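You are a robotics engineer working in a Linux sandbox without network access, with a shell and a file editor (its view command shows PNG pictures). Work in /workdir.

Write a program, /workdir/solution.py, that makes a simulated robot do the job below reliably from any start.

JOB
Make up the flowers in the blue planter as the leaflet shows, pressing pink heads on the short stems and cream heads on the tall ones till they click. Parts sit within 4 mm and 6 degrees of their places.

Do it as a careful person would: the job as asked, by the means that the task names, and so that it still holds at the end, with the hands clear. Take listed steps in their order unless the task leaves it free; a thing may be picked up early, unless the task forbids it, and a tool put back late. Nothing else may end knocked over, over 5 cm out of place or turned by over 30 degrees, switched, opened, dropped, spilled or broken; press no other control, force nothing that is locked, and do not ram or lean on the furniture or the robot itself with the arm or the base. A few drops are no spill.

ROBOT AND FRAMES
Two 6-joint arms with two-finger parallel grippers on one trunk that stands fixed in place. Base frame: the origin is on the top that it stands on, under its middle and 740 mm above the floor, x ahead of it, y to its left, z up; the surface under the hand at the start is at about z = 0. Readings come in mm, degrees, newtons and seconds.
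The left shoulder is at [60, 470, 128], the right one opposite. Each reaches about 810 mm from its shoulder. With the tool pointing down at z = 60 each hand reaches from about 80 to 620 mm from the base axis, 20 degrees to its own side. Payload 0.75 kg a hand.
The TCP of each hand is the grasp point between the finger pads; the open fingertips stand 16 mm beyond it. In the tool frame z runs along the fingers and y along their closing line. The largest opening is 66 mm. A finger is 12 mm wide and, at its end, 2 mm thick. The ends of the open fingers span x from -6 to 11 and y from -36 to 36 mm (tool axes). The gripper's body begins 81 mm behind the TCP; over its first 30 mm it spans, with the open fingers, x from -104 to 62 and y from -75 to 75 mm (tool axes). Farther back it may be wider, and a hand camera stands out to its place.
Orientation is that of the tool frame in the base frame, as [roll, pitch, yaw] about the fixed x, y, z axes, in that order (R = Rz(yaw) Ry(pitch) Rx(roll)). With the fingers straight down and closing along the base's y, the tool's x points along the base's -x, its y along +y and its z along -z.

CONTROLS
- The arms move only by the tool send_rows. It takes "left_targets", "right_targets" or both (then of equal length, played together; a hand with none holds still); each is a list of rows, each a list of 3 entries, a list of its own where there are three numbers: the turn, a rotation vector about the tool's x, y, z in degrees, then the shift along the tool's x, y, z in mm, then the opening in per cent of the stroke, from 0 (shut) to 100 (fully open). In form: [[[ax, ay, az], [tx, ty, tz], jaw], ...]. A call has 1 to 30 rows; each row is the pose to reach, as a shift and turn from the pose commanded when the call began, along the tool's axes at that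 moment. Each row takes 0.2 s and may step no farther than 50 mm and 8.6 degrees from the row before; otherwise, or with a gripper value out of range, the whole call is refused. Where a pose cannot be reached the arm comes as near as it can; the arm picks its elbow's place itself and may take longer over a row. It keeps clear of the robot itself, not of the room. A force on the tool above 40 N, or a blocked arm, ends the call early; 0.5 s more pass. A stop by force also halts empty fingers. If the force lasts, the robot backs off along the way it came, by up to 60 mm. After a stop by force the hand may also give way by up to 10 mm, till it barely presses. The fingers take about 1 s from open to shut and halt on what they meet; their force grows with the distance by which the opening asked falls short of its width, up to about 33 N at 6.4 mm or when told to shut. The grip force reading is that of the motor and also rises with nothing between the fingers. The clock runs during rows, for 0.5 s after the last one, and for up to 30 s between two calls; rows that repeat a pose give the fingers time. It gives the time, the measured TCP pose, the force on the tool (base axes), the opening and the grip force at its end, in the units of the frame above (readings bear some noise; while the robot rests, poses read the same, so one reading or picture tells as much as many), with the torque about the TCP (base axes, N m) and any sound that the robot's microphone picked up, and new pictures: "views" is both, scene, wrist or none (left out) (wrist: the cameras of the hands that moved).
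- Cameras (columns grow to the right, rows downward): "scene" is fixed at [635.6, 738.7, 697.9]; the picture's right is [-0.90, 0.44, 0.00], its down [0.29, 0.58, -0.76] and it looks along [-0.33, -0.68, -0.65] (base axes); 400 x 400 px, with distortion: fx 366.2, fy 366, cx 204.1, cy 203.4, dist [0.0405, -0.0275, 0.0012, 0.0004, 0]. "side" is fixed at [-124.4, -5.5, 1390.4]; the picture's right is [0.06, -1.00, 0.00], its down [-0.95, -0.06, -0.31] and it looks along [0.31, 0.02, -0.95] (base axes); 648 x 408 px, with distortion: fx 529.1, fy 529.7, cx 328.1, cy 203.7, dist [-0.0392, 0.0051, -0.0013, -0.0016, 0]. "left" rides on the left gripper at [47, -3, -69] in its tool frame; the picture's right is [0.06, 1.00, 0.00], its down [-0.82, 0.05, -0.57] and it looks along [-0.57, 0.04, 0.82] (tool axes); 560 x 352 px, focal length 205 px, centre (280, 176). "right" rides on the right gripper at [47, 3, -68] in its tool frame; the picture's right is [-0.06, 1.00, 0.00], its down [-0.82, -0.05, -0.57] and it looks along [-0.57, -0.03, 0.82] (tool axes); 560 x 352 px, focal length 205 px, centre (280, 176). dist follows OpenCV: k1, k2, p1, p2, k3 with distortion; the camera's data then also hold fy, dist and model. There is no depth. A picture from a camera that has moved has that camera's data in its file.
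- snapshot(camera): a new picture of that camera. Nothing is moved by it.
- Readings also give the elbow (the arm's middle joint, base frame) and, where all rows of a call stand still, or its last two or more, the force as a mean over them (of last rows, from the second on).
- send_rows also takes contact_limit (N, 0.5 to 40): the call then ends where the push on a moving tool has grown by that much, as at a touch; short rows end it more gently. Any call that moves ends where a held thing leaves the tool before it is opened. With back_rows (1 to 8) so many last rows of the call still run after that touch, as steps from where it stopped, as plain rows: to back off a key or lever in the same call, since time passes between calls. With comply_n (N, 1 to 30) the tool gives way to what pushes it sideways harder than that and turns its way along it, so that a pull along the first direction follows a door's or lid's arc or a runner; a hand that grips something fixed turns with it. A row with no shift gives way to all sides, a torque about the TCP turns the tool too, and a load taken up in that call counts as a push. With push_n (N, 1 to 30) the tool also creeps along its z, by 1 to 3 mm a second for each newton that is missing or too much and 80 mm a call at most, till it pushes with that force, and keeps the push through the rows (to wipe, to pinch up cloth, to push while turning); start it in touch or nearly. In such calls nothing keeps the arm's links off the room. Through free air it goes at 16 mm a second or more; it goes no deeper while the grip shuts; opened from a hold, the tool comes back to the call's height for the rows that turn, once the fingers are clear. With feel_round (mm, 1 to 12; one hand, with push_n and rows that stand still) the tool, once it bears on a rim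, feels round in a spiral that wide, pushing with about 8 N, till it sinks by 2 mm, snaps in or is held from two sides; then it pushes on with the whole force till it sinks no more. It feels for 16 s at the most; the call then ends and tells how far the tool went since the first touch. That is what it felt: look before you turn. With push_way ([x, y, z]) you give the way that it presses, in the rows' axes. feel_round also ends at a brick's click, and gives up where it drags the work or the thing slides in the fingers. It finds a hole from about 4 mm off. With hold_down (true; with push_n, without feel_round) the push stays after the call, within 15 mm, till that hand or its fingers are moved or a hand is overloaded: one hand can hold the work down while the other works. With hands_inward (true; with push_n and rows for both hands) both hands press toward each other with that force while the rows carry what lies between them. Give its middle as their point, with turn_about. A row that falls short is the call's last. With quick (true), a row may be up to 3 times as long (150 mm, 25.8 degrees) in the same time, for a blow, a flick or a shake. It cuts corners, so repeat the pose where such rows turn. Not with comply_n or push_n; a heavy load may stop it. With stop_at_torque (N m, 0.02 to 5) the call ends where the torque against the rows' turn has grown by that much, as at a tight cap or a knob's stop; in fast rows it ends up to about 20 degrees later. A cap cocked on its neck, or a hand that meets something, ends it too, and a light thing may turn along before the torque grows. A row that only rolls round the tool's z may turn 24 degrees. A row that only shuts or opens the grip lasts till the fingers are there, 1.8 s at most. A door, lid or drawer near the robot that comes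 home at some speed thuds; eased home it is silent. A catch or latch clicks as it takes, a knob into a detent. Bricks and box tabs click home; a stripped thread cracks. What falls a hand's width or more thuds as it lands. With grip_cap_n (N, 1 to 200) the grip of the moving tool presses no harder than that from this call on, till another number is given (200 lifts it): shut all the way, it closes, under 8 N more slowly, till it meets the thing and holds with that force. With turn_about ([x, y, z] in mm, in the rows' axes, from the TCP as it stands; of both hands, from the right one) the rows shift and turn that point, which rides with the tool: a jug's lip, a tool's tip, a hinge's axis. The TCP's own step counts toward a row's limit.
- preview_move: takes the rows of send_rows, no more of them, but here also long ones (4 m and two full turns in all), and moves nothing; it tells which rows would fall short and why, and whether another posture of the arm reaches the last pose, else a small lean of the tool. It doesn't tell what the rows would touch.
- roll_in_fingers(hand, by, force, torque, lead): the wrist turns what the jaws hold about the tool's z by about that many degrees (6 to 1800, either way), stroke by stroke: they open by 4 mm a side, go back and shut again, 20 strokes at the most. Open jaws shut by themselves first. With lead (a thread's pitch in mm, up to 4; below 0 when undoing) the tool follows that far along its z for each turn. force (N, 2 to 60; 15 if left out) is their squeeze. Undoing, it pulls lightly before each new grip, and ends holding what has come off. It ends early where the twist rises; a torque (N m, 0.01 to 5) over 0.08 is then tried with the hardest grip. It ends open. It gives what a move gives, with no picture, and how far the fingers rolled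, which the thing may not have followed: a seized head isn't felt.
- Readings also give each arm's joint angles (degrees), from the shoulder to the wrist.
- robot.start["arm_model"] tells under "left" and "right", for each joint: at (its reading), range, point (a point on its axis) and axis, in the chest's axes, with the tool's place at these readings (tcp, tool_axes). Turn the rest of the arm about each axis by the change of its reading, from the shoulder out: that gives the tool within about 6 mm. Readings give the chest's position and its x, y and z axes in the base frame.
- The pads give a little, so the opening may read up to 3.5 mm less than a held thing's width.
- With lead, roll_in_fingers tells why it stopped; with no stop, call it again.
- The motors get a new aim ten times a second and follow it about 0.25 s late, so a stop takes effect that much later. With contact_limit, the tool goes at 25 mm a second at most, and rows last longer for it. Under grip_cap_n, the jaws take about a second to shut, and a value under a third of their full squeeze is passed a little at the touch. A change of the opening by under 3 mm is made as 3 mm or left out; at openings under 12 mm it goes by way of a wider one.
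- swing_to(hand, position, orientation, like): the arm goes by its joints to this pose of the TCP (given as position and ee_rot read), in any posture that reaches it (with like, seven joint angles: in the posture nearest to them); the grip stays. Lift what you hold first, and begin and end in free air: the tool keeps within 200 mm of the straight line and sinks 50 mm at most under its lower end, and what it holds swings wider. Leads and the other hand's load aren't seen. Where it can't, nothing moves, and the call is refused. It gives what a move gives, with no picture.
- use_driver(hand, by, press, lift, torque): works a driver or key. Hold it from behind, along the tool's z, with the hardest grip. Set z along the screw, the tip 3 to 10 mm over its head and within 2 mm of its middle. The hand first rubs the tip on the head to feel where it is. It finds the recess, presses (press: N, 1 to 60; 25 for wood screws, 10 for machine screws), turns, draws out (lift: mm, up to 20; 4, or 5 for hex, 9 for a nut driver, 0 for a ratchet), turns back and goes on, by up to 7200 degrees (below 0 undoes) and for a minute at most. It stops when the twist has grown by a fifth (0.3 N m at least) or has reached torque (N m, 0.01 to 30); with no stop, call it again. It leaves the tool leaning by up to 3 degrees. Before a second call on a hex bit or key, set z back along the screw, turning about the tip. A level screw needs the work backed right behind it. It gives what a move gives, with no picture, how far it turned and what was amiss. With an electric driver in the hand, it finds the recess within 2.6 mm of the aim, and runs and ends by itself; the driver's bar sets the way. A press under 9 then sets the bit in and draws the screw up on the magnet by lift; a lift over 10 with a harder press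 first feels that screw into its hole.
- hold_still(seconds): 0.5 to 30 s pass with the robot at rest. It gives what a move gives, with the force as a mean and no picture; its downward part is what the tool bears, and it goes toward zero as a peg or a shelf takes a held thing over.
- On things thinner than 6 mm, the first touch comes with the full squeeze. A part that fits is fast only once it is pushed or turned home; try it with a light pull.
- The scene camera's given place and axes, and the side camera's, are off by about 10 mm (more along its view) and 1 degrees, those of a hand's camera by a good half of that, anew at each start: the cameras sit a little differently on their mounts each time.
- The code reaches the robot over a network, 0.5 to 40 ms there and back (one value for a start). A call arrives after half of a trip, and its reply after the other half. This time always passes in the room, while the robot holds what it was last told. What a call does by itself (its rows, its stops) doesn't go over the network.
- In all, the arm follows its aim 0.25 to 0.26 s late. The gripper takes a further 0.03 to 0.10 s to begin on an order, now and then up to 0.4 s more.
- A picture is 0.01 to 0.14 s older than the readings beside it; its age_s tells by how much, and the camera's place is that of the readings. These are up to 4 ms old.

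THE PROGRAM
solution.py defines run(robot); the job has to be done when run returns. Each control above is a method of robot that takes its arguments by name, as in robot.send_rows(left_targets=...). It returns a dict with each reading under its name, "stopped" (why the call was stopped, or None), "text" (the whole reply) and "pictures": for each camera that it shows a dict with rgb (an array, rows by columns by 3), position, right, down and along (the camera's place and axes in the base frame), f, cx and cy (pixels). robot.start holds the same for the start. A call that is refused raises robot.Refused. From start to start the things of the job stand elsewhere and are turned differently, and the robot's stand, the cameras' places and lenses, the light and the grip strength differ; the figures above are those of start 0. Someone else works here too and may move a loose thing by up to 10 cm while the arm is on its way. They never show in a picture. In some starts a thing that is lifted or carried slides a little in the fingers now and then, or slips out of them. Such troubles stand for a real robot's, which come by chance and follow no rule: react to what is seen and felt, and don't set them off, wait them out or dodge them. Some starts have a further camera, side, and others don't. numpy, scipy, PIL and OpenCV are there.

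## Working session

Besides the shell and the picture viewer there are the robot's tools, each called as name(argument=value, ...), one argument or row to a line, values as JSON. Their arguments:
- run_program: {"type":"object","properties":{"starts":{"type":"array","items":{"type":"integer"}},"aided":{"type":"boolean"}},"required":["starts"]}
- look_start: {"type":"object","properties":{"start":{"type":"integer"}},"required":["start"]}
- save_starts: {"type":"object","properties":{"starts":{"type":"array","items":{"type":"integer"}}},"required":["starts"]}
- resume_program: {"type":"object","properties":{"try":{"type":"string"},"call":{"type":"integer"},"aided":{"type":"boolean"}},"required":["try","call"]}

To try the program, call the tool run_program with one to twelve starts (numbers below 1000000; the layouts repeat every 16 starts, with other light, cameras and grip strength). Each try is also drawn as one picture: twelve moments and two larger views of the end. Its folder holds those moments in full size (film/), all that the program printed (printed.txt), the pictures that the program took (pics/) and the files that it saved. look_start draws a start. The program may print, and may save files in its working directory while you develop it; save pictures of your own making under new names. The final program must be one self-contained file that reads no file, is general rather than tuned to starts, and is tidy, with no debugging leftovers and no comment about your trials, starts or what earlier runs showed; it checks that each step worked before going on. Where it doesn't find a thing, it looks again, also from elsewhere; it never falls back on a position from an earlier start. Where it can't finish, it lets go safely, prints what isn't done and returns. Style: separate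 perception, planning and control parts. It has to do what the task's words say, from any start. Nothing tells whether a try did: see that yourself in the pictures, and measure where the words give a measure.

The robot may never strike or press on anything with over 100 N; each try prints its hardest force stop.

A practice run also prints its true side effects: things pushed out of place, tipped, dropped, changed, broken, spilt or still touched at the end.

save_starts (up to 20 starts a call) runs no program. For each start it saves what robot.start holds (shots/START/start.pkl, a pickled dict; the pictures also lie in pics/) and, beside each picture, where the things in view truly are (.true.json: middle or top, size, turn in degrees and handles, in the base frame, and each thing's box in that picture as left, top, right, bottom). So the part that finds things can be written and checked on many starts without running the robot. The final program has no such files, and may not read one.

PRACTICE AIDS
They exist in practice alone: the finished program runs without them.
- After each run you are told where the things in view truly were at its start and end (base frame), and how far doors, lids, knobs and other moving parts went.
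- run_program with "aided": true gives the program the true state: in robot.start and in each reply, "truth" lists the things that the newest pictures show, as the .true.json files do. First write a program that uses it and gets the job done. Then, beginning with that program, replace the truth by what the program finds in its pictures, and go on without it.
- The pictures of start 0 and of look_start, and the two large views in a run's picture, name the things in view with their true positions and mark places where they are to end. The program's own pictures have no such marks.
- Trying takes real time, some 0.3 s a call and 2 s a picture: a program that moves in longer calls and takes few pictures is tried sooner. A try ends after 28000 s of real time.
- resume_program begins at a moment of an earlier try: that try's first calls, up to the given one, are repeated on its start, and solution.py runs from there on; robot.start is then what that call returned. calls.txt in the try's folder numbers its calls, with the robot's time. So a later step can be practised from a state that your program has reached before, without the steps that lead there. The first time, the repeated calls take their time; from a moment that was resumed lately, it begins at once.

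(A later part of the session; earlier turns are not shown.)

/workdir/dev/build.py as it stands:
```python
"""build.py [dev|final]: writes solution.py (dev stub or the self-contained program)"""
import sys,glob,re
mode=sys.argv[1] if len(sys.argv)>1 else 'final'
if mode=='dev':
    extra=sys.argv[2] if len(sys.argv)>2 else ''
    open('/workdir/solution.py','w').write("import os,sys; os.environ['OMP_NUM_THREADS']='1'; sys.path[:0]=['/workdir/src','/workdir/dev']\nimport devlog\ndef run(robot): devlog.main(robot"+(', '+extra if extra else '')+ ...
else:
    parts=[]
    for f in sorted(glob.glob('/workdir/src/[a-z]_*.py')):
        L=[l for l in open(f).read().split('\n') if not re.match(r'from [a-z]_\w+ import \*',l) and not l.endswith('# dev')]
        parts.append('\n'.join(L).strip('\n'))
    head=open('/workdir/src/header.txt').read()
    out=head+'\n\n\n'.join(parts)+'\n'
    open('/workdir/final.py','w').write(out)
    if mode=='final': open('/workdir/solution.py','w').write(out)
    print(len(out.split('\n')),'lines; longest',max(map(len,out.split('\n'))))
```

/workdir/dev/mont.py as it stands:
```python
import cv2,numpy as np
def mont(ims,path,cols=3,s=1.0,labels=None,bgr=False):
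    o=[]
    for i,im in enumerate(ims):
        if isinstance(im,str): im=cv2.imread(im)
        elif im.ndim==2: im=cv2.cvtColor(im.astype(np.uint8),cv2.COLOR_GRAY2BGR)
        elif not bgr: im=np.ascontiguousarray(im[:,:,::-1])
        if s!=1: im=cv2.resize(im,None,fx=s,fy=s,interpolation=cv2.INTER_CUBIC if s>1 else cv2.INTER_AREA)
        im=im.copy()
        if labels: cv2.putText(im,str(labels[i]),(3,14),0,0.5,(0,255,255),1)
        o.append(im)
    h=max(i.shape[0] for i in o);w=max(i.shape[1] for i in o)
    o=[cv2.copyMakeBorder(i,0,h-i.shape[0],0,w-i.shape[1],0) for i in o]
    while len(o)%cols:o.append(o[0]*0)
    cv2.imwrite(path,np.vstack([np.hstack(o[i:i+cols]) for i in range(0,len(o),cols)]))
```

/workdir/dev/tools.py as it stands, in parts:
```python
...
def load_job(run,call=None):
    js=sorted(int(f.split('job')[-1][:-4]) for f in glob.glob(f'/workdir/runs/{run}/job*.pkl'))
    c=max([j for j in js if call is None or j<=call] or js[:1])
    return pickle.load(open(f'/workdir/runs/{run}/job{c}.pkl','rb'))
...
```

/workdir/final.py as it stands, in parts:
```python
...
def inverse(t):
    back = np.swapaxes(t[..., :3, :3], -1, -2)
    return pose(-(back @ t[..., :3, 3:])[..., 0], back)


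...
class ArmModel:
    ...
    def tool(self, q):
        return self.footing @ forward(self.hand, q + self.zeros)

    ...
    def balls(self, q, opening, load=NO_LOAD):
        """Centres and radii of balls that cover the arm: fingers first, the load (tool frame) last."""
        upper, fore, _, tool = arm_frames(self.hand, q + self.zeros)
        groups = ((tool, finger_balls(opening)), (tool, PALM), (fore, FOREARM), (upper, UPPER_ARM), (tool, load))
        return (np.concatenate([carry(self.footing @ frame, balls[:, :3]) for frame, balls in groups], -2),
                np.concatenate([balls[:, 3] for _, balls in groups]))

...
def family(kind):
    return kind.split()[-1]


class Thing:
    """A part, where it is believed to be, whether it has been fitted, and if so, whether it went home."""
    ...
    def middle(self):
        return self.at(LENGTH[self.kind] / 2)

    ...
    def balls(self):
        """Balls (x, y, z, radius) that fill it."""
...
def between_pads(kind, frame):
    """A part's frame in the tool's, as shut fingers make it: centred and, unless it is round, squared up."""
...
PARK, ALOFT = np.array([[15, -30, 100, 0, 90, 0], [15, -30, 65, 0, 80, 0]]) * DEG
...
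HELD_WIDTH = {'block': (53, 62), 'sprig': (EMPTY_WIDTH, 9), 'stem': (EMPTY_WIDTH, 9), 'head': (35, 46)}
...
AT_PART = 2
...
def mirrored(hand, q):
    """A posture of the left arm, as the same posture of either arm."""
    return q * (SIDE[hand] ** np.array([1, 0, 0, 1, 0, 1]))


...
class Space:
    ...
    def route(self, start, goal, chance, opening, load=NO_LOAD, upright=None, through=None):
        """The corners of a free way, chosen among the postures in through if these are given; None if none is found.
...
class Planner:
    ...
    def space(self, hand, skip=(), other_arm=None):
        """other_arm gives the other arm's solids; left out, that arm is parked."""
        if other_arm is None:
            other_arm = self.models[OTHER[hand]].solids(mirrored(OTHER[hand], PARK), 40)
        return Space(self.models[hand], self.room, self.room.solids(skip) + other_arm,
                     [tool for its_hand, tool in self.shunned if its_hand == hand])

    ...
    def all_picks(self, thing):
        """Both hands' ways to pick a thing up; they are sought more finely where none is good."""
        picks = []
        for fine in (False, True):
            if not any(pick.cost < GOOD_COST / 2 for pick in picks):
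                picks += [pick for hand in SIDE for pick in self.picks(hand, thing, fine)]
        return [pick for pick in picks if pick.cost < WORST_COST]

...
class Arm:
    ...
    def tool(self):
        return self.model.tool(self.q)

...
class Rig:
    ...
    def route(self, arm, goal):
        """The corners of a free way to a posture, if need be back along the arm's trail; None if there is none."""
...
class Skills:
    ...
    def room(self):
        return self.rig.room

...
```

```bash
cd /workdir && python dev/build.py dev "stop=lambda a: a[:2]==('STEP','pink head')" && cat solution.py && sed -n 20,185p src/g_plan.py
```

```text
import os,sys; os.environ['OMP_NUM_THREADS']='1'; sys.path[:0]=['/workdir/src','/workdir/dev']
import devlog
def run(robot): devlog.main(robot, stop=lambda a: a[:2]==('STEP','pink head'))
    least, most = HELD_WIDTH[family(kind)]
    return least <= opening < most


def mirrored(hand, q):
    """A posture of the left arm, as the same posture of either arm."""
    return q * (SIDE[hand] ** np.array([1, 0, 0, 1, 0, 1]))


def squeeze(gap, least, wanted):
    """A cost that is nothing at the wanted gap, 2 at the least one, and rises steeply below that."""
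    share = np.maximum(wanted - gap, 0) / np.subtract(wanted, least)
    return 2 * share ** 2 + 60 * np.maximum(share - 1, 0)


def posture_cost(q):
    """Postures near a joint's end, with a straight wrist or with a long reach are hard to steer."""
    to_limit = np.minimum(q - JOINT_LOW, JOINT_HIGH - q).min(-1)
    reach = np.sin(q[..., 1] + 0.2) + np.sin(q[..., 1] + q[..., 2])
    return squeeze(to_limit, 2 * DEG, 14 * DEG) + squeeze(np.abs(q[..., 4]), 10 * DEG, 30 * DEG) + (reach / 1.8) ** 4


def travel_cost(a, b):
    return norm((a - b) * [1, 1, 1, 0.6, 0.6, 0.4])


class Grip:
    """A way to hold a part: the tool's pose in the part's frame, and what speaks against holding and fitting so."""

    def __init__(self, kind, tool, hold_cost=0.0):
        tilt = np.arccos(np.clip(-tool[2, 2], -1, 1)) / DEG
        self.tool, self.hold_cost = tool, hold_cost
        self.fit_cost = {'block': (tilt / 25) ** 2, 'head': (tilt / 40) ** 3}.get(family(kind), (tilt / 85) ** 2)


def fouls_part(kind, tool):
    """Whether a hand that grips a part would touch it with its palm, or a sprig's leaves with its fingers."""
    solids = Thing(kind, inverse(tool)).solids()
    fingers = finger_balls(STEM_RADIUS * 2)
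    return ((clearance(solids, PALM[:, :3], 70) - PALM[:, 3]).min() < 12
            or kind == 'sprig' and (clearance(solids[1:], fingers[:, :3], 30) - fingers[:, 3]).min() < 0)


@functools.cache
def grips_for(kind, fine=False):
    """Grips by their height on the part, the fingers' angle to it, and how far beyond the TCP it lies."""
    heights, tilts, depths = {'block': ([44], (0, 30), [12]), 'head': ([BOWL_HEIGHT], (0, 180), [4, 10]),
                              'sprig': ([52, 46, 38, 30, 22, 14] if fine else [46, 16], (25, 165), [4, 10]),
                              'stem': ([LENGTH[kind] - 22, 62], (20, 160), [4, 12])}[family(kind)]
    grips = []
    for height, tilt, depth, roll in itertools.product(heights, range(tilts[0], tilts[1] + 1, 10 if fine else 15),
                                                       depths, (0, np.pi)):
        axes = tool_axes(0, tilt * DEG, roll)
        grips.append(Grip(kind, pose(height * UP - axes @ [PAD_MIDDLE, 0, depth], axes), 1.5 * (depth > depths[0])))
    return [grip for grip in grips if not fouls_part(kind, grip.tool)]


def spins_for(kind, step=15):
    """The turns about its own axis that leave a part as it was."""
    return pose(rotation=axis_turn(2, np.arange(0, 360, 180 if kind == 'block' else step) * DEG))


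def resting_frames(kind):
    """The ways in which a part may be left on the table."""
    ways = np.arange(8) * 45 * DEG
    if family(kind) == 'head':
        return np.eye(4)[None]
    if kind == 'block':
        return pose(rotation=axis_turn(2, ways / 2))
    lift = 24 if kind == 'sprig' else 6
    return np.array([upright_frame(lift * UP - way * LENGTH[kind] / 2, way) for way in heading(ways)])


def stations(tools, way):
    back, up = np.transpose(way)
    return pose(tools[..., None, :3, 3] - back[:, None] * tools[..., None, :3, 2] + up[:, None] * UP,
                tools[..., None, :3, :3])


class Motion:
    """An arm's postures at the stations of a way, with the grip that they are for."""

    def __init__(self, hand, grip, opening, postures, cost):
        self.hand, self.grip, self.opening, self.postures, self.cost = hand, grip, opening, postures, cost


def cheapest(options):
    return min(options, key=lambda option: option.cost, default=None)


class Space:
    """The room as one arm has to mind it."""

    def __init__(self, model, room, solids, shunned):
        self.model, self.room, self.solids, self.shunned = model, room, solids, shunned
        self.body = room.TRUNK[:3] + [Solid(pose(shoulder(model.hand) * [1, 1, 0] + 70 * UP), [0, 0, 70], 88)]

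    def gaps(self, q, opening, load=NO_LOAD):
        """The centres of the arm's balls, and their gaps to what is solid and to the clutter."""
        centres, radii = self.model.balls(q, opening, load)
        hard, soft = np.minimum(centres[..., 2], 90), clearance([self.room.clutter], centres, 90)
        for part, horizon in ((np.s_[:FINGER_BALLS], 50), (np.s_[FINGER_BALLS:HAND_BALLS], 85),
                              (np.s_[HAND_BALLS:ARM_BALLS], 90), (np.s_[ARM_BALLS:], 60)):
            hard[..., part] = np.minimum(hard[..., part], clearance(self.solids, centres[..., part, :], horizon))
        upper_arm = centres[..., ARM_BALLS - len(UPPER_ARM):ARM_BALLS:2, :]
        to_own_arm = norm(centres[..., FINGER_BALLS:HAND_BALLS, None, :] - upper_arm[..., None, :, :]).min(-1) - 60
        hard[..., FINGER_BALLS:HAND_BALLS] = np.minimum(hard[..., FINGER_BALLS:HAND_BALLS], to_own_arm)
        hard -= radii
        # The robot keeps its hand off its body by its own readings; that limit needs little margin.
        as_read = carry(forward(self.model.hand, q), np.vstack([finger_balls(opening), PALM])[:, :3])
        to_body = clearance(self.body, as_read, 80) - radii[:HAND_BALLS] - 13
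        hard[..., :HAND_BALLS] = np.minimum(hard[..., :HAND_BALLS], 2.5 * to_body)
        return centres, hard, soft - radii

    def costs(self, tools, opening, now=None, keep_off=0.0, haste=0.4):
        """Postures and costs for runs of tool poses (..., station, 4, 4), each with the better bend of the wrist."""
        q = np.stack([self.model.joints(tools, flip) for flip in (False, True)], -3)
        cost = posture_cost(q).max(-1) + 99 * (np.abs(np.diff(q, axis=-2)).max((-1, -2), initial=0) > 40 * DEG)
        if now is not None:
            cost += travel_cost(q[..., 0, :], now) * haste
        for bad in self.shunned:
            alike = (np.abs((tools * bad)[..., :3, 1:3].sum(-2)) > np.cos(20 * DEG)).all(-1)
            cost += 3 * (alike & (norm(tools[..., :3, 3] - bad[:3, 3]) < 30)).any(-1)[..., None]
        cost = np.nan_to_num(cost + [0, 0.3], nan=np.inf)
        q = np.where((cost[..., 1] < cost[..., 0])[..., None, None], q[..., 1, :, :], q[..., 0, :, :])
        cost = np.where(np.isnan(q).any((-1, -2)), np.inf, cost.min(-1))
        fingertips = carry(tools, [[PAD_MIDDLE, y * opening / 2, 14] for y in (-1, 1)])
        palm_ends = carry(tools, [[0, -60, -90], [0, 60, -90], [-92, 3, -120], [50, 0, -84]])
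        cost[(fingertips[..., 2].min((-1, -2)) < -3) | (palm_ends[..., 2].min((-1, -2)) < 8)] = np.inf
        open_runs = np.argwhere(cost < WORST_COST)
        for batch in np.array_split(open_runs, len(open_runs) // 200 + 1):
            at = tuple(batch.T)
            _, hard, soft = self.gaps(q[at], opening)
            hard, soft = (np.minimum.reduceat(gap.min(-2), [0, FINGER_BALLS], -1) - keep_off for gap in (hard, soft))
            # The clutter may be no more than a shadow, so it never rules a grip out.
            most = np.maximum([4, 12] - soft * [0, 0.25], 0) + 9 * keep_off
            cost[at] += (squeeze(hard, [0.5, 4], [9, 32]) + np.minimum(squeeze(soft, [-6, 4], [6, 32]), most)).sum(-1)
        return q, cost

    def motions(self, frames, grips, way, opening, now=None, haste=0.4, shut=None, frame_costs=0.0):
        """For each grip, the best motion with the part in one of the frames; the fingers may have to shut so far."""
        tools = frames @ np.array([grip.tool for grip in grips])[:, None]
        q, cost = self.costs(stations(tools, way), opening, now, 0.0, haste)
        cost += frame_costs
        if shut is not None:
            swept, at = np.vstack([finger_balls(shut), finger_balls((shut + opening) / 2)]), cost < WORST_COST
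            gaps = clearance(self.solids, carry(tools[at], swept[:, :3]), 30) - swept[:, 3]
            cost[at] += squeeze(gaps.min(1), 0, 5)
        return [Motion(self.model.hand, grips[g], opening, q[g, k], cost[g, k]) for g, k in enumerate(cost.argmin(1))]

    def waypoints(self, start, goal, chance):
        """Postures that may help to get from start to goal: raised ones, the parked one, and blends."""
        points = [start, goal]
        for q in (start, goal):
            lifted = stations(self.model.tool(q), [(0, 35), (0, 80), (0, 150), (40, 20), (60, 80)])
            points += [near for near in self.model.joints(lifted, q[4] < 0) if np.abs(near - q).max() < 1.2]
            points += [q + angle * DEG * np.array([0, -1, 0.4, 0, 0.6 * np.cos(q[3]), 0]) for angle in (10, 22, 40)]
            points += [np.r_[q[0], high[1:kept], q[kept:]] for high in (PARK, ALOFT) for kept in (3, 5)]
        points = np.array(points)
        a, b = points[chance.integers(len(points), size=(2, 90))]
        blends = a + chance.random((90, 1)) * (b - a) + chance.normal(size=(90, 6)) * np.linspace(0, 0.4, 90)[:, None]
        points = np.vstack([points, blends])
        return points[np.all((points > JOINT_LOW) & (points < JOINT_HIGH), 1) | (np.arange(len(points)) < 2)]

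    def route(self, start, goal, chance, opening, load=NO_LOAD, upright=None, through=None):
        """The corners of a free way, chosen among the postures in through if these are given; None if none is found.
```

run_program(
  starts=[7777],
)

```text
start 7777: the program ran to its end; ended at 920 s after 541 calls; force stops 0; side effects: none; picture: runs/054_start7777/film.png
truly, at the start (base frame, mm): blue stoneware planter middle [227.0, 124.0, 22.0], turned -101.0 degrees; drilled oak block middle [474.0, 70.0, 25.0], turned -112.0 degrees; leaf sprig middle [394.0, -316.0, 39.0], turned 54.0 degrees; leaf sprig middle [116.0, -206.0, 26.0], turned -99.0 degrees; leaf sprig middle [324.0, -160.0, 26.0], turned 100.0 degrees; leaf sprig middle [733.0, -204.0, 16.0], turned -90.0 degrees; short flower stem middle [458.0, -134.0, 73.0], turned -89.0 degrees; short flower stem middle [459.0, -200.0, 73.0], turned -89.0 degrees; short flower stem middle [460.0, -265.0, 73.0], turned -89.0 degrees; tall flower stem middle [515.0, -102.0, 97.0], turned -89.0 degrees; tall flower stem middle [516.0, -168.0, 97.0], turned -89.0 degrees; tall flower stem middle [517.0, -234.0, 97.0], turned -89.0 degrees; tall flower stem middle [519.0, -299.0, 97.0], turned -89.0 degrees; pink flower head middle [336.0, 120.0, 20.0], turned -105.0 degrees; pink flower head middle [237.0, 563.0, 20.0], turned 61.0 degrees; pink flower head middle [319.0, 411.0, 30.0], turned 21.0 degrees
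truly, at the end (base frame, mm): blue stoneware planter middle [227.0, 124.0, 22.0], turned -102.0 degrees; drilled oak block middle [227.0, 125.0, 33.0], turned -102.0 degrees; leaf sprig middle [205.0, 95.0, 69.0], turned 123.0 degrees; leaf sprig middle [217.0, 162.0, 69.0], turned -144.0 degrees; leaf sprig middle [232.0, 232.0, 69.0], turned -177.0 degrees; leaf sprig middle [189.0, 25.0, 69.0], turned -95.0 degrees; short flower stem middle [197.0, 60.0, 75.0], turned -48.0 degrees; short flower stem middle [211.0, 129.0, 75.0], turned -24.0 degrees; short flower stem middle [225.0, 197.0, 75.0], turned -83.0 degrees; tall flower stem middle [515.0, -102.0, 97.0], turned -89.0 degrees; tall flower stem middle [516.0, -168.0, 97.0], turned -89.0 degrees; tall flower stem middle [517.0, -234.0, 97.0], turned -89.0 degrees; tall flower stem middle [519.0, -294.0, 97.0], turned -89.0 degrees; pink flower head middle [336.0, 120.0, 20.0], turned -105.0 degrees; pink flower head middle [237.0, 563.0, 20.0], turned 61.0 degrees; pink flower head middle [319.0, 411.0, 30.0], turned 21.0 degrees
sprig: the fingers did not shut on the sprig
short stem: the short stem did not go into its hole
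```

```bash
cd /workdir && cp bak/cand_v5.py solution.py && awk '{d=$2-p; if (d>12) print prev" -> "$0"  gap "d; p=$2; prev=$0}' runs/053_start7777/calls.txt; ls runs/053_start7777/pics | wc -l; ls runs/053_start7777/pics | sed -n '100,200p' | tr '\n' ' '; cat dev/rp.py; grep -n "STEP\|PICK\|HOLD\|SETBACK" runs/054_start7777/out.txt
```

```text
78 121.9 s send_rows -> 79 155.8 s send_rows  gap 33.9
127 218.9 s snapshot -> 128 232.1 s send_rows  gap 13.2
305 548.9 s send_rows -> 306 585.4 s send_rows  gap 36.5
376
1061_left.png 1064_left.json 1064_left.png 1068_right.json 1068_right.png 1072_right.json 1072_right.png 1075_right.json 1075_right.png 1077_right.json 1077_right.png 1089_left.json 1089_left.png 1095_left.json 1095_left.png 1110_left.json 1110_left.png 113_right.json 113_right.png 118_right.json 118_right.png 120_right.json 120_right.png 151_right.json 151_right.png 156_left.json 156_left.png 159_left.json 159_left.png 161_left.json 161_left.png 171_right.json 171_right.png 175_right.json 175_right.png 194_right.json 194_right.png 199_right.json 199_right.png 202_right.json 202_right.png 204_right.json 204_right.png 215_left.json 215_left.png 221_left.json 221_left.png 245_left.json 245_left.png 249_right.json 249_right.png 252_right.json 252_right.png 254_right.json 254_right.png 266_left.json 266_left.png 268_left.json 268_left.png 282_right.json 282_right.png 286_right.json 286_right.png 306_right.json 306_right.png 311_right.json 311_right.png 314_right.json 314_right.png 316_right.json 316_right.png 320_right.json 320_right.png 322_right.json 322_right.png 326_left.json 326_left.png 330_left.json 330_left.png 333_right.json 333_right.png 336_right.json 336_right.png 338_right.json 338_right.png 364_right.json 364_right.png 367_right.json 367_right.png 369_right.json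 369_right.png 371_right.json 371_right.png 374_left.json 374_left.png 376_left.json 376_left.png 379_right.json 379_right.png 383_right.json 383_right.png """rp.py RUN lo hi [cols] : raw pictures of a run"""
import sys,glob,cv2,numpy as np
run,lo,hi=sys.argv[1],int(sys.argv[2]),int(sys.argv[3]); cols=int(sys.argv[4]) if len(sys.argv)>4 else 4
P=sorted((int(p.split('/')[-1].split('_')[0]),p) for p in glob.glob(f'/workdir/runs/{run}/pics/*.png'))
ims=[]
for n,p in P:
    if lo<=n<=hi:
        im=cv2.imread(p); im=np.clip(im*(120/im.mean()),0,255).astype(np.uint8)[40:300,110:450].copy(); cv2.putText(im,p.split('/')[-1][:-4],(3,16),0,.6,(0,255,255),2); ims.append(im)
ims=ims[:20]
while len(ims)%cols: ims.append(ims[0]*0)
cv2.imwrite('/workdir/v/a.png',np.vstack([np.hstack(ims[i:i+cols]) for i in range(0,len(ims),cols)]))
6:78 STEP block None t=122 cpu=30 mb=444
7:78 PICK block [473.  66.  26.] left 1.1 2.4  
18:90 HOLD block left 1.1  
82:148 STEP sprig 0 t=241 cpu=39 mb=444
83:148 PICK sprig [ 322. -160.   27.] left 1.1 1.5  
96:161 HOLD sprig left 0.4  
128:186 STEP sprig 2 t=305 cpu=46 mb=444
129:186 PICK sprig [ 112. -205.   27.] right 0.1 1.6  
143:202 HOLD sprig right 1.5  
175:230 STEP sprig 4 t=374 cpu=52 mb=444
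176:230 PICK sprig [ 391. -319.   38.] right 0.5 5.9 handover 
189:243 HOLD sprig right 5.5 handover 
204:259 HOLD sprig left 0.8  
237:286 STEP sprig 6 t=465 cpu=57 mb=444
238:286 PICK sprig [ 722. -210.   22.] right 6.4 7.1  
253:304 SETBACK the fingers did not shut on the sprig
279:324 PICK sprig [ 733. -211.   21.] right 9.7 10.7  
294:341 HOLD sprig right 1.2  
331:375 STEP short stem 1 t=636 cpu=69 mb=444
332:375 PICK short stem [ 457. -268.   71.] right 0.1 1.5  
348:394 HOLD short stem right 1.4  
382:425 STEP short stem 3 t=714 cpu=74 mb=444
383:425 PICK short stem [ 457. -202.   70.] right 0.2 1.1  
396:438 HOLD short stem right 0.9  
422:462 SETBACK the short stem did not go into its hole
423:462 HOLD short stem right 1  
459:493 STEP short stem 5 t=840 cpu=80 mb=444
460:493 PICK short stem [ 455. -137.   71.] right 0.3 0.9  
473:507 HOLD short stem right 0.6  
510:541 STEP pink head 1 t=920 cpu=85 mb=444
```

View /workdir/runs/053_start7777/film.png

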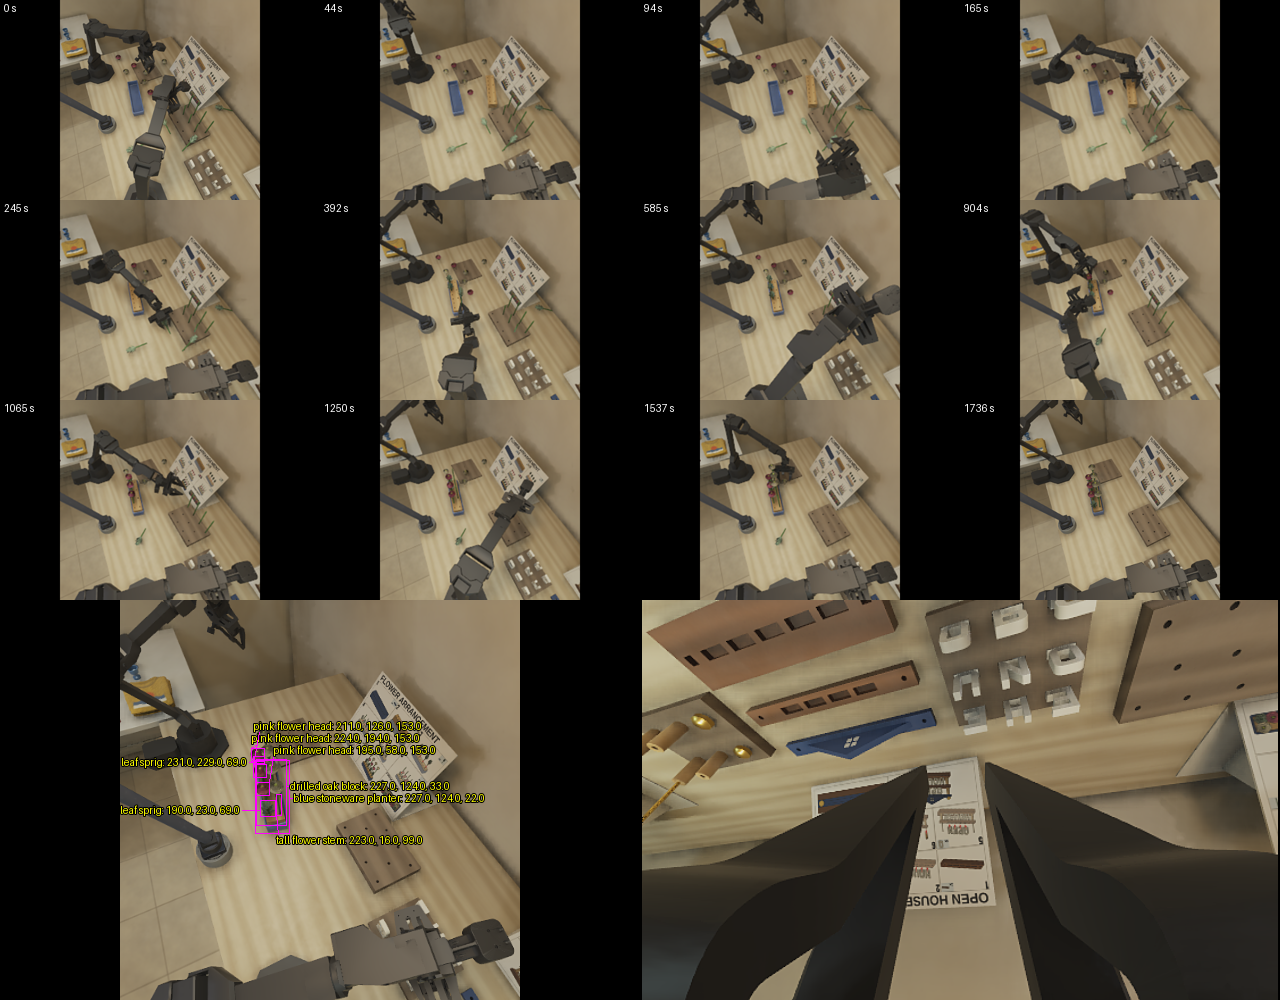

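```bash
cd /workdir && sed -n '255,345p' runs/053_start7777/calls.txt | tr '\n' ';'; cd dev; python rp.py 053_start7777 306 400 5; cat ../runs/053_start7777/pics/338_right.json
```

```text
255 435.9 s send_rows;256 436.6 s send_rows;257 437.3 s send_rows;258 438.1 s send_rows;259 438.8 s send_rows;260 439.5 s send_rows;261 440.2 s send_rows;262 441.0 s send_rows;263 441.7 s send_rows;264 442.4 s send_rows;265 443.2 s send_rows;266 443.9 s send_rows;267 444.6 s send_rows;268 447.1 s send_rows;269 449.0 s send_rows;270 449.0 s snapshot;271 456.5 s send_rows;272 467.0 s send_rows;273 471.1 s send_rows;274 471.1 s snapshot;275 478.8 s send_rows;276 484.6 s send_rows;277 484.6 s snapshot;278 489.1 s send_rows;279 489.2 s snapshot;280 495.9 s send_rows;281 497.9 s send_rows;282 497.9 s snapshot;283 501.8 s send_rows;284 501.8 s snapshot;285 507.7 s send_rows;286 509.4 s send_rows;287 514.6 s send_rows;288 514.6 s snapshot;289 521.3 s send_rows;290 523.4 s send_rows;291 523.4 s snapshot;292 528.4 s send_rows;293 537.7 s send_rows;294 537.7 s snapshot;295 539.5 s send_rows;296 541.2 s send_rows;297 541.3 s snapshot;298 542.4 s send_rows;299 542.5 s snapshot;300 543.2 s send_rows;301 543.9 s send_rows;302 544.6 s send_rows;303 545.4 s send_rows;304 546.7 s send_rows;305 548.9 s send_rows;306 585.4 s send_rows;307 591.9 s send_rows;308 593.0 s send_rows;309 595.2 s send_rows;310 595.9 s send_rows;311 596.6 s send_rows;312 597.4 s send_rows;313 598.1 s send_rows;314 598.8 s send_rows;315 599.6 s send_rows;316 600.3 s send_rows;317 601.0 s send_rows;318 601.8 s send_rows;319 603.1 s send_rows;320 605.0 s send_rows;321 608.9 s send_rows;322 610.8 s send_rows;323 613.9 s send_rows;324 613.9 s snapshot;325 618.4 s send_rows;326 618.4 s snapshot;327 622.2 s send_rows;328 622.2 s snapshot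;329 624.5 s send_rows;330 624.5 s snapshot;331 628.7 s send_rows;332 633.8 s send_rows;333 633.8 s snapshot;334 637.9 s send_rows;335 637.9 s snapshot;336 643.1 s send_rows;337 648.2 s send_rows;338 648.2 s snapshot;339 649.8 s send_rows;340 651.5 s send_rows;341 651.5 s snapshot;342 652.8 s send_rows;343 652.8 s snapshot;344 653.6 s send_rows;345 654.3 s send_rows;{"position": [614.4, -220.8, 79.5], "right": [0.48, 0.3799, 0.7908], "down": [0.5083, -0.8551, 0.1023], "along": [0.715, 0.3528, -0.6035], "f": 204.7, "cx": 280.0, "cy": 176.0, "age_s": 0.08}
```

View /workdir/v/a.png

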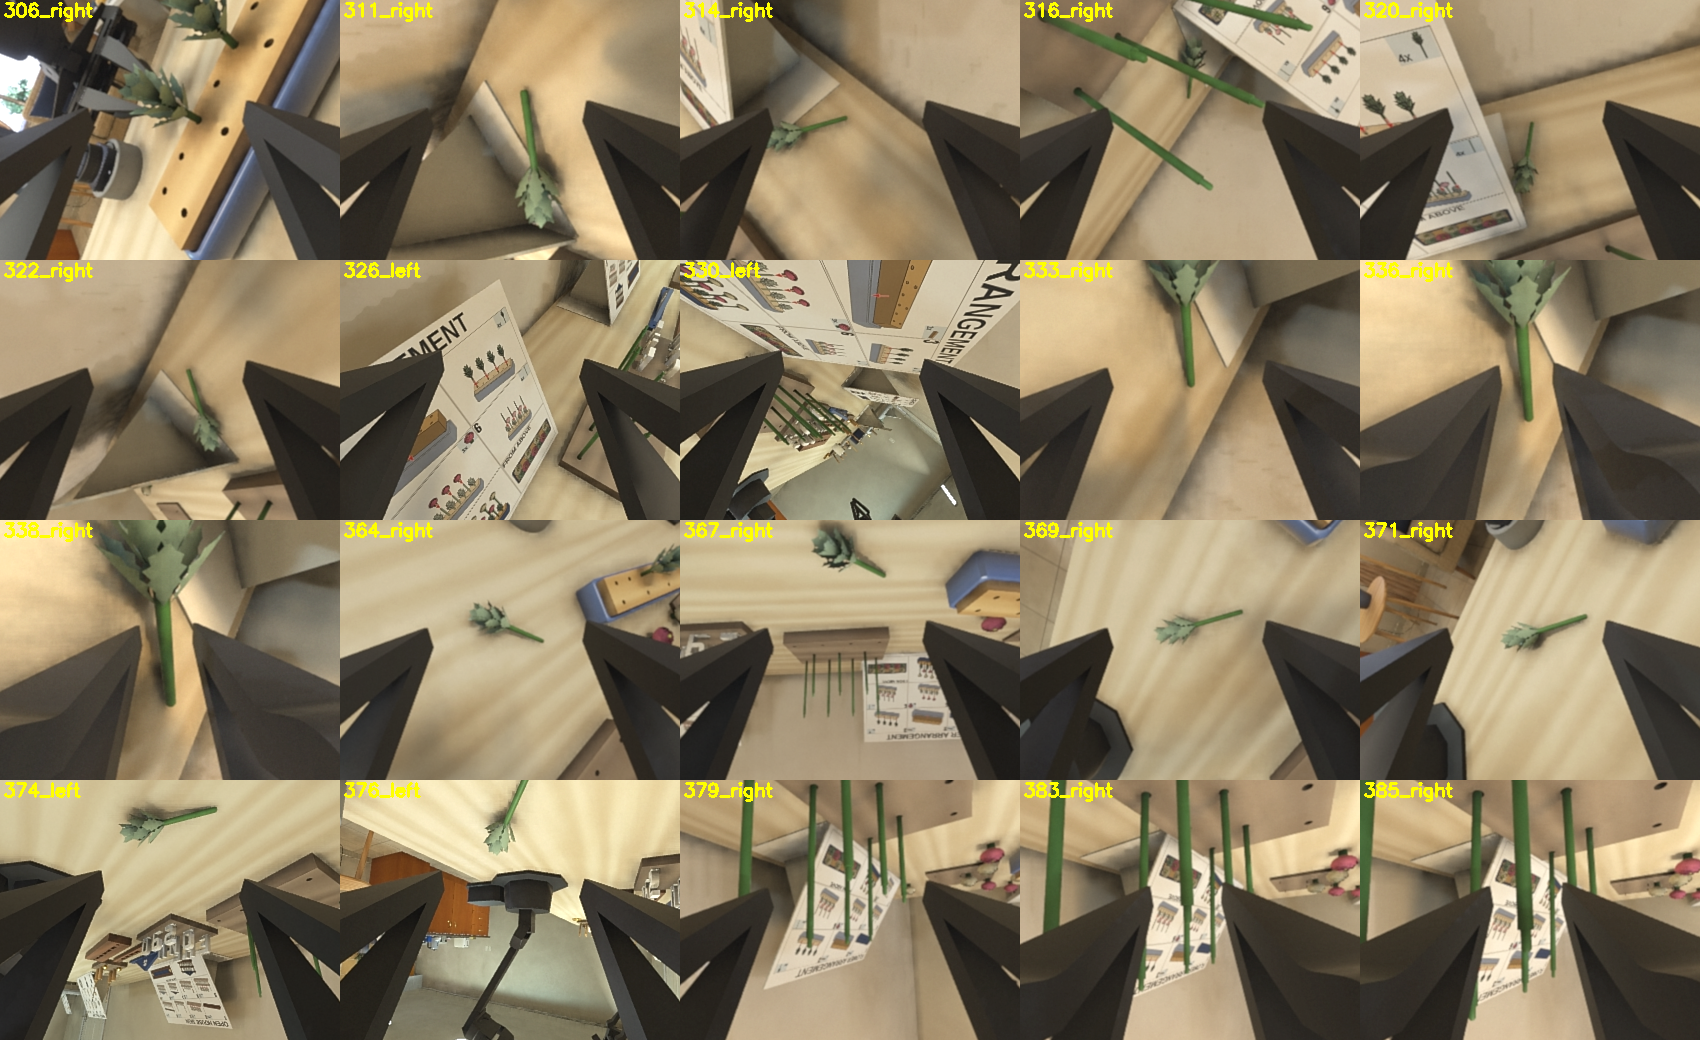

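```bash
cd /workdir && nproc && cat src/f_room.py && for l in $(seq 0 15); do for d in $(ls -d runs/*_start* | sort -r); do n=${d##*start}; if [ $((n%16)) -eq $l ] && ls $d/job7[0-9].pkl >/dev/null 2>&1; then echo -n "$l:$d "; fi; done | cut -c1-120; done
```

```text
2
from e_find import *
# ======================================================================================
# Perception: what else is in the room
# ======================================================================================

WORK_LOW, WORK_HIGH = np.array([-60.0, -600, 0]), np.array([800.0, 830, 200])
CELL = 5.0
PLAN = lattice([-300, -950, 0], [950, 950, 0], CELL)[:, :, 0]
CLUTTER_HEIGHT, SAFE_HEIGHT = 35.0, 270.0


class Footprint:
    """All that lies over some cells of the plan, up to a height."""

    def __init__(self, cells, height):
        outside, inside = ndimage.distance_transform_edt(~cells), ndimage.distance_transform_edt(cells)
        self.apart = CELL * (outside - inside + cells - 0.5)
        self.low, self.high = np.full(3, -np.inf), np.array([np.inf, np.inf, height])

    def distance(self, points):
        cell = np.clip((points[:, :2] - PLAN[0, 0, :2]) / CELL + 0.5, 0, np.array(self.apart.shape) - 1).astype(int)
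        out = np.c_[self.apart[cell[:, 0], cell[:, 1]], points[:, 2] - self.high[2]]
        return norm(np.maximum(out, 0)) + np.minimum(out.max(-1), 0)


def cells_round(points, margin):
    """The cells of the plan within a margin of the points' convex hull."""
    mask = np.ones(PLAN.shape[:2], np.uint8)
    corners = np.round((points[:, :2] - PLAN[0, 0, :2]) / CELL).astype(np.int32)
    cv2.fillConvexPoly(mask, cv2.convexHull(np.ascontiguousarray(corners[:, ::-1])), 0)
    return cv2.distanceTransform(mask, cv2.DIST_L2, 5) * CELL <= margin


def bare_table(views):
    """The cells of the plan that look like the table in most pictures."""
    seen = []
    for view in views:
        pixels = view.project(PLAN)[0]
        tint = sample(cv2.GaussianBlur(np.dstack(tints(view)), (0, 0), 1), pixels) / np.float32([0.2, 0.045, 0.09])
        seen.append(np.where(sample(open_mask(view), pixels)[..., None] > 0, tint, np.inf).astype(np.float16))
        view.cache.pop('tints')
    seen = np.sort(seen, 0)
    count = np.isfinite(seen).sum(0, keepdims=True)
    usual = np.nan_to_num(np.take_along_axis(seen, count // 2 * (count > 1), 0)[0].astype(float), posinf=99)
    x, y = (PLAN[..., 0] - 300) / 500, PLAN[..., 1] / 850
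    terms = np.stack([x ** i * y ** j for i in range(4) for j in range(4 - i)], -1)
    core = np.hypot(x, y) < 0.6
    bare = core & (norm(usual) < 1.3)
    for _ in range(6):
        shading = terms @ np.linalg.lstsq(terms[bare], usual[bare], rcond=None)[0]
        labels = ndimage.label(ndimage.binary_opening(norm(usual - shading) < 1, np.ones((3, 3))))[0]
        bare = np.isin(labels, labels[core & (labels > 0)])
    return bare


def feature_cloud(views):
    """Points in space for all features that two pictures agree on."""
    points = []
    for a, b in itertools.combinations(views, 2):
        pairs = match(a, b)
        rays = np.stack([a.rays(features(a)[0][pairs[:, 0]]), b.rays(features(b)[0][pairs[:, 1]])], 1)
        eyes = np.broadcast_to([a.eye, b.eye], rays.shape)
        met = meet(eyes, rays)
        sharp = (rays[:, 0] * rays[:, 1]).sum(1) < np.cos(8 * DEG)
        points.append(met[sharp & (norm(unit(met[:, None] - eyes) - rays).max(1) < 0.003)])
    return np.vstack(points)


def largest_cluster(points, gap):
    near = cKDTree(points).query_pairs(gap, output_type='ndarray')
    labels = connected_components(coo_matrix((np.ones(len(near)), near.T), (len(points),) * 2))[1]
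    return labels == np.bincount(labels).argmax()


def find_sheets(cloud):
    """Solids for the printed sheets that stand on the table, each folded like a tent."""
    points = np.unique(np.round(cloud[(cloud[:, 2] > 60) & (cloud[:, 2] < 400)] / 5), axis=0) * 5
    chance, sheets = np.random.default_rng(0), []
    while len(points) > 40:
        first = chance.integers(len(points), size=400)
        near = cKDTree(points).query(points[first], 40)[1]
        a, b, c = points[first], points[near[:, 25]], points[near[:, 39]]
        normals = unit(np.cross(b - a, c - a))
        on_plane = (np.abs(normals @ points.T - (normals * a).sum(1)[:, None]) < 6) & (norm(normals) > 0.5)[:, None]
        members = np.flatnonzero(on_plane[on_plane.sum(1).argmax()])
        for _ in range(3):
            members = members[largest_cluster(points[members], 50)]
            middle = points[members].mean(0)
            normal = np.linalg.svd(points[members] - middle, full_matrices=False)[2][-1]
            face, members = points[members], np.flatnonzero(np.abs((points - middle) @ normal) < 6)
        if len(face) < 40:
            break
        level = unit(np.cross(UP, normal))
        axes = np.c_[level, np.cross(normal, level), normal]
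        local = (face - middle) @ axes
        low, high = local.min(0) * [1, 1, 0.5] - [20, 100, 0], local.max(0) * [1, 1, 0.5] + [20, 20, 0]
        front = pose(middle + axes @ (low + high) / 2, axes)
        ridge = pose(middle + high[1] * axes[:, 1] + (low + high)[0] / 2 * level)
        back = ridge @ pose(rotation=axis_turn(2, np.pi)) @ inverse(ridge) @ front
        sheets += [Solid(frame, (high - low) / 2) for frame in (front, back)]
        points = points[clearance(sheets, points, 30) > 25]
    return sheets


def find_rack(stems, was):
    """The frame of the rack in which upright stems stand, as near as may be to where it was; None if unclear."""
    feet = np.array([stem.at(25) * [1, 1, 0] for stem in stems])
    best, best_score = None, min(len(stems), 6) - 0.5 if was is not None else 5.5
    for a, b in itertools.combinations(range(len(stems)), 2):
        for hole_a, hole_b in itertools.product(RACK_HOLES[stems[a].kind], RACK_HOLES[stems[b].kind]):
            axes = axis_turn(2, bearing(feet[b] - feet[a]) - bearing(hole_b - hole_a))
            frame = pose((feet[a] + feet[b] - axes @ (hole_a + hole_b)) / 2, axes)
            misses = np.array([norm(carry(frame, RACK_HOLES[stem.kind]) - foot).min()
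                               for stem, foot in zip(stems, feet)])
            score = (misses < 6).sum() - np.minimum(misses, 6).mean() / 100
            if was is not None:
                score -= np.dot(pose_gap(frame, was), [1e-3, 0.1])
            if score > best_score:
                best, best_score = frame, score
    return best


class Room:
    """The parts, and everything else that the arms have to keep clear of."""

    # The robot's own post, which leans back, with its foot and its head, and the plates under the arms.
    TRUNK = [Solid(pose([-78, 0, 310], axis_turn(1, -18 * DEG)), [0, 0, 270], 26),
             Solid(pose([0, 0, 20]), [0, 0, 35], 47), Solid(pose([-125, 0, 650]), [45, 20, 50], 30),
             *(Solid(pose(shoulder(hand) * [1, 1, 0]), [78, 78, 8], 14) for hand in SIDE)]

    def __init__(self, views):
        self.things, self.rack, self.clutter, self.unknown = [], None, None, None
        self.sheets = find_sheets(feature_cloud(views))
        self.covered = ndimage.binary_opening(~bare_table(views), np.ones((7, 7)))

    def may_hold_part(self, points):
        return (clearance(self.sheets, points, 20) > 12) & (norm(points[:, :2]) > 50)

    def racked(self):
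        """The loose stems that stand upright."""
        return [thing for thing in self.things if 'stem' in thing.kind and thing.axis[2] > 0.9 and not thing.fitted]

    def mark_out(self):
        """Tells the parts from the clutter, and the work area round them from the unknown beyond it."""
        racked = self.racked()
        rack = find_rack(racked, self.rack)
        if rack is not None:
            self.rack = rack
            self.covered &= ~cells_round(carry(rack, RACK_SIZE * lattice([-0.5] * 3, [0.5] * 3, 1).reshape(-1, 3)), 20)
        for thing in self.things:
            if thing not in racked:
                self.covered &= ~cells_round(thing.corners, 15)
        self.covered = ndimage.binary_opening(self.covered, np.ones((6, 6)))
        if racked and rack is None:
            self.covered |= cells_round(np.array([thing.at(0) for thing in racked]), 28)
        corners = np.vstack([thing.corners for thing in self.things] + [[shoulder(hand) for hand in SIDE]])
        known = cells_round(corners, 190) & (PLAN[..., 0] < max(corners[:, 0].max() + 35, 620)) | (PLAN[..., 0] < 300)
        self.clutter, self.unknown = Footprint(self.covered, CLUTTER_HEIGHT), Footprint(~known, SAFE_HEIGHT)

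    def solids(self, skip=()):
        """Everything but the table and the clutter."""
        rack = [] if self.rack is None else [Solid(shifted(self.rack, RACK_SIZE * UP / 2), RACK_SIZE / 2)]
        return (self.TRUNK + self.sheets + rack + [self.unknown]
                + [solid for thing in self.things if thing not in skip for solid in thing.solids()])

    def of_kind(self, kind):
        return [thing for thing in self.things if thing.kind == kind]

    def arrangement(self):
        """The planter and all that has been fitted into it."""
        return [thing for thing in self.things if thing.fitted or thing.kind == 'planter']

    def move_arrangement(self, thing, frame):
        """Moves the whole arrangement so that one of its parts gets this frame."""
        change = frame @ np.linalg.inv(thing.frame)
        for member in self.arrangement():
            member.frame = change @ member.frame

    def take_in(self, views, low, high, in_hand=()):
        """Finds anew the loose parts whose middles lie in a box of space; in_hand names the kinds that are held.

        Standing stems, which pictures of the table often show only in part, are kept unless they are seen to be gone.
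        """
        def inside(thing):
            return np.all((thing.middle[:2] > low[:2]) & (thing.middle[:2] < high[:2]))

        evidence = Evidence(views)
        seated = any(block.fitted for block in self.of_kind('block'))
        for kind in ('block',) if seated else ('planter', 'block'):
            known = self.of_kind(kind)
            if kind in in_hand or known and not inside(known[0]):
                continue
            found = find_box(evidence, kind, low - 150, high + 150, seated)
            if found and known and known[0] in self.arrangement():
                self.move_arrangement(known[0], laid_level(found.frame, known[0].frame))
            elif found or kind == 'block' and not seated:
                self.things = [thing for thing in self.things if thing not in known] + [found] * bool(found)
        thirds = np.array([(0.3, 0.5), (0.5, 0.75), (0.75, 0.96)])
        standing = [stem for stem in self.racked() if not evidence.denies(stem, thirds * LENGTH[stem.kind])]
        self.things = [thing for thing in self.things
                       if thing.fitted or thing.kind in ('planter', 'block') or thing in standing or not inside(thing)]
        for thing in self.things:
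            if thing.kind not in ('planter', 'block'):
                evidence.explain(thing)
        for found in find_small_parts(evidence, low, high, self.may_hold_part):
            if not any(found.same_as(thing) for thing in self.things):
                self.things.append(found)


def laid_level(frame, like):
    """The frame, level and at the height of another, and turned half round if that is more like it."""
    angle = bearing(like[:3, 0]) + wrap(bearing(frame[:3, 0]) - bearing(like[:3, 0]), np.pi)
    return pose([*frame[:2, 3], like[2, 3]], axis_turn(2, angle))
0:runs/035_start32 0:runs/034_start32 0:runs/028_start0 0:runs/027_start0 
1:runs/054_start7777 1:runs/043_start5009 1:runs/043_start17 1:runs/040_start5009 1:runs/039_start5009 1:runs/032_start1
2:runs/035_start34 2:runs/034_start34 2:runs/029_start2 
3:runs/050_start90003 3:runs/041_start5011 3:runs/031_start19 3:runs/030_start19 3:runs/028_start3 
4:runs/049_start90004 4:runs/045_start80004 4:runs/044_start80004 4:runs/043_start80004 4:runs/043_start5012 4:runs/041_
5:runs/043_start70005 5:runs/040_start70005 5:runs/039_start70005 5:runs/031_start21 
6:runs/039_start5014 6:runs/030_start22 6:runs/028_start6 
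7:runs/035_start39 7:runs/034_start39 7:runs/030_start23 
8:runs/035_start40 8:runs/034_start40 8:runs/032_start24 
9:runs/050_start90009 9:runs/049_start90009 9:runs/043_start25 9:runs/032_start25 9:runs/028_start9 
10:runs/032_start26 
11:runs/039_start5019 11:runs/034_start43 11:runs/032_start27 
12:runs/041_start5020 12:runs/040_start5020 12:runs/039_start5020 12:runs/032_start28 12:runs/030_start28 12:runs/029_st
13:runs/041_start5021 13:runs/035_start61 13:runs/035_start45 13:runs/034_start45 13:runs/031_start29 
14:runs/043_start80014 14:runs/041_start5022 14:runs/031_start30 
15:runs/043_start5023 15:runs/041_start5023 15:runs/040_start5023 15:runs/039_start5023 15:runs/031_start31 
```

```bash
cd /workdir/dev && cat > t80.py <<'E'
"""ways out after each candidate pick, with the part in the hand"""
from tools import *
runs=sys.argv[1].split(','); only=sys.argv[2] if len(sys.argv)>2 else ''
for run in runs:
    run,_,call=run.partition(':')
    job=load_job(run,int(call or 80)); rig=job.rig; P=rig.planner; room=rig.room; R=np.random.default_rng(1); tot=bad=0; t0=time.time()
    for thing in list(room.things):
        if thing.fitted or thing.kind=='planter' or only not in thing.kind: continue
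        picks=sorted(P.all_picks(thing),key=lambda p:p.cost)
        if not picks or (picks[0].cost<1.5 and not only): continue
        res=[]
        for p in picks[:12]:
            m=P.models[p.hand]; grasp=m.tool(p.postures[AT_PART]); held=Thing(thing.kind,between_pads(thing.kind,inverse(grasp)@thing.frame))
            sp=P.space(p.hand,[thing]); park=mirrored(p.hand,PARK); up=held.axis if thing.kind=='block' else None
            ok=[sp.route(p.postures[-1],park,R,HELD_WIDTH[family(thing.kind)][0]+3,held.balls(),up) is not None for _ in range(2)]
            sp=P.space(p.hand); ok2=[sp.route(park,p.postures[0],R,66) is not None for _ in range(1)]
            res.append(f"{p.hand[0]}{p.cost:.0f}:{sum(ok)}{'' if all(ok2) else '/noin'}"); tot+=2; bad+=2-sum(ok)
        print(run,thing.kind,thing.middle.round(),*res,flush=True)
    print(run,'failed',bad,'of',tot,round(time.time()-t0),'s',flush=True)
E
OMP_NUM_THREADS=1 python t80.py 054_start7777:286 sprig
```

```text
054_start7777 sprig [ 722. -210.   22.] r6:2 r6:2 r6:2 r7:2 r7:2 r8:2 r8:2 r8:2 r11:2 r13:2 r14:2 r15:2
054_start7777 failed 0 of 24 19 s
```

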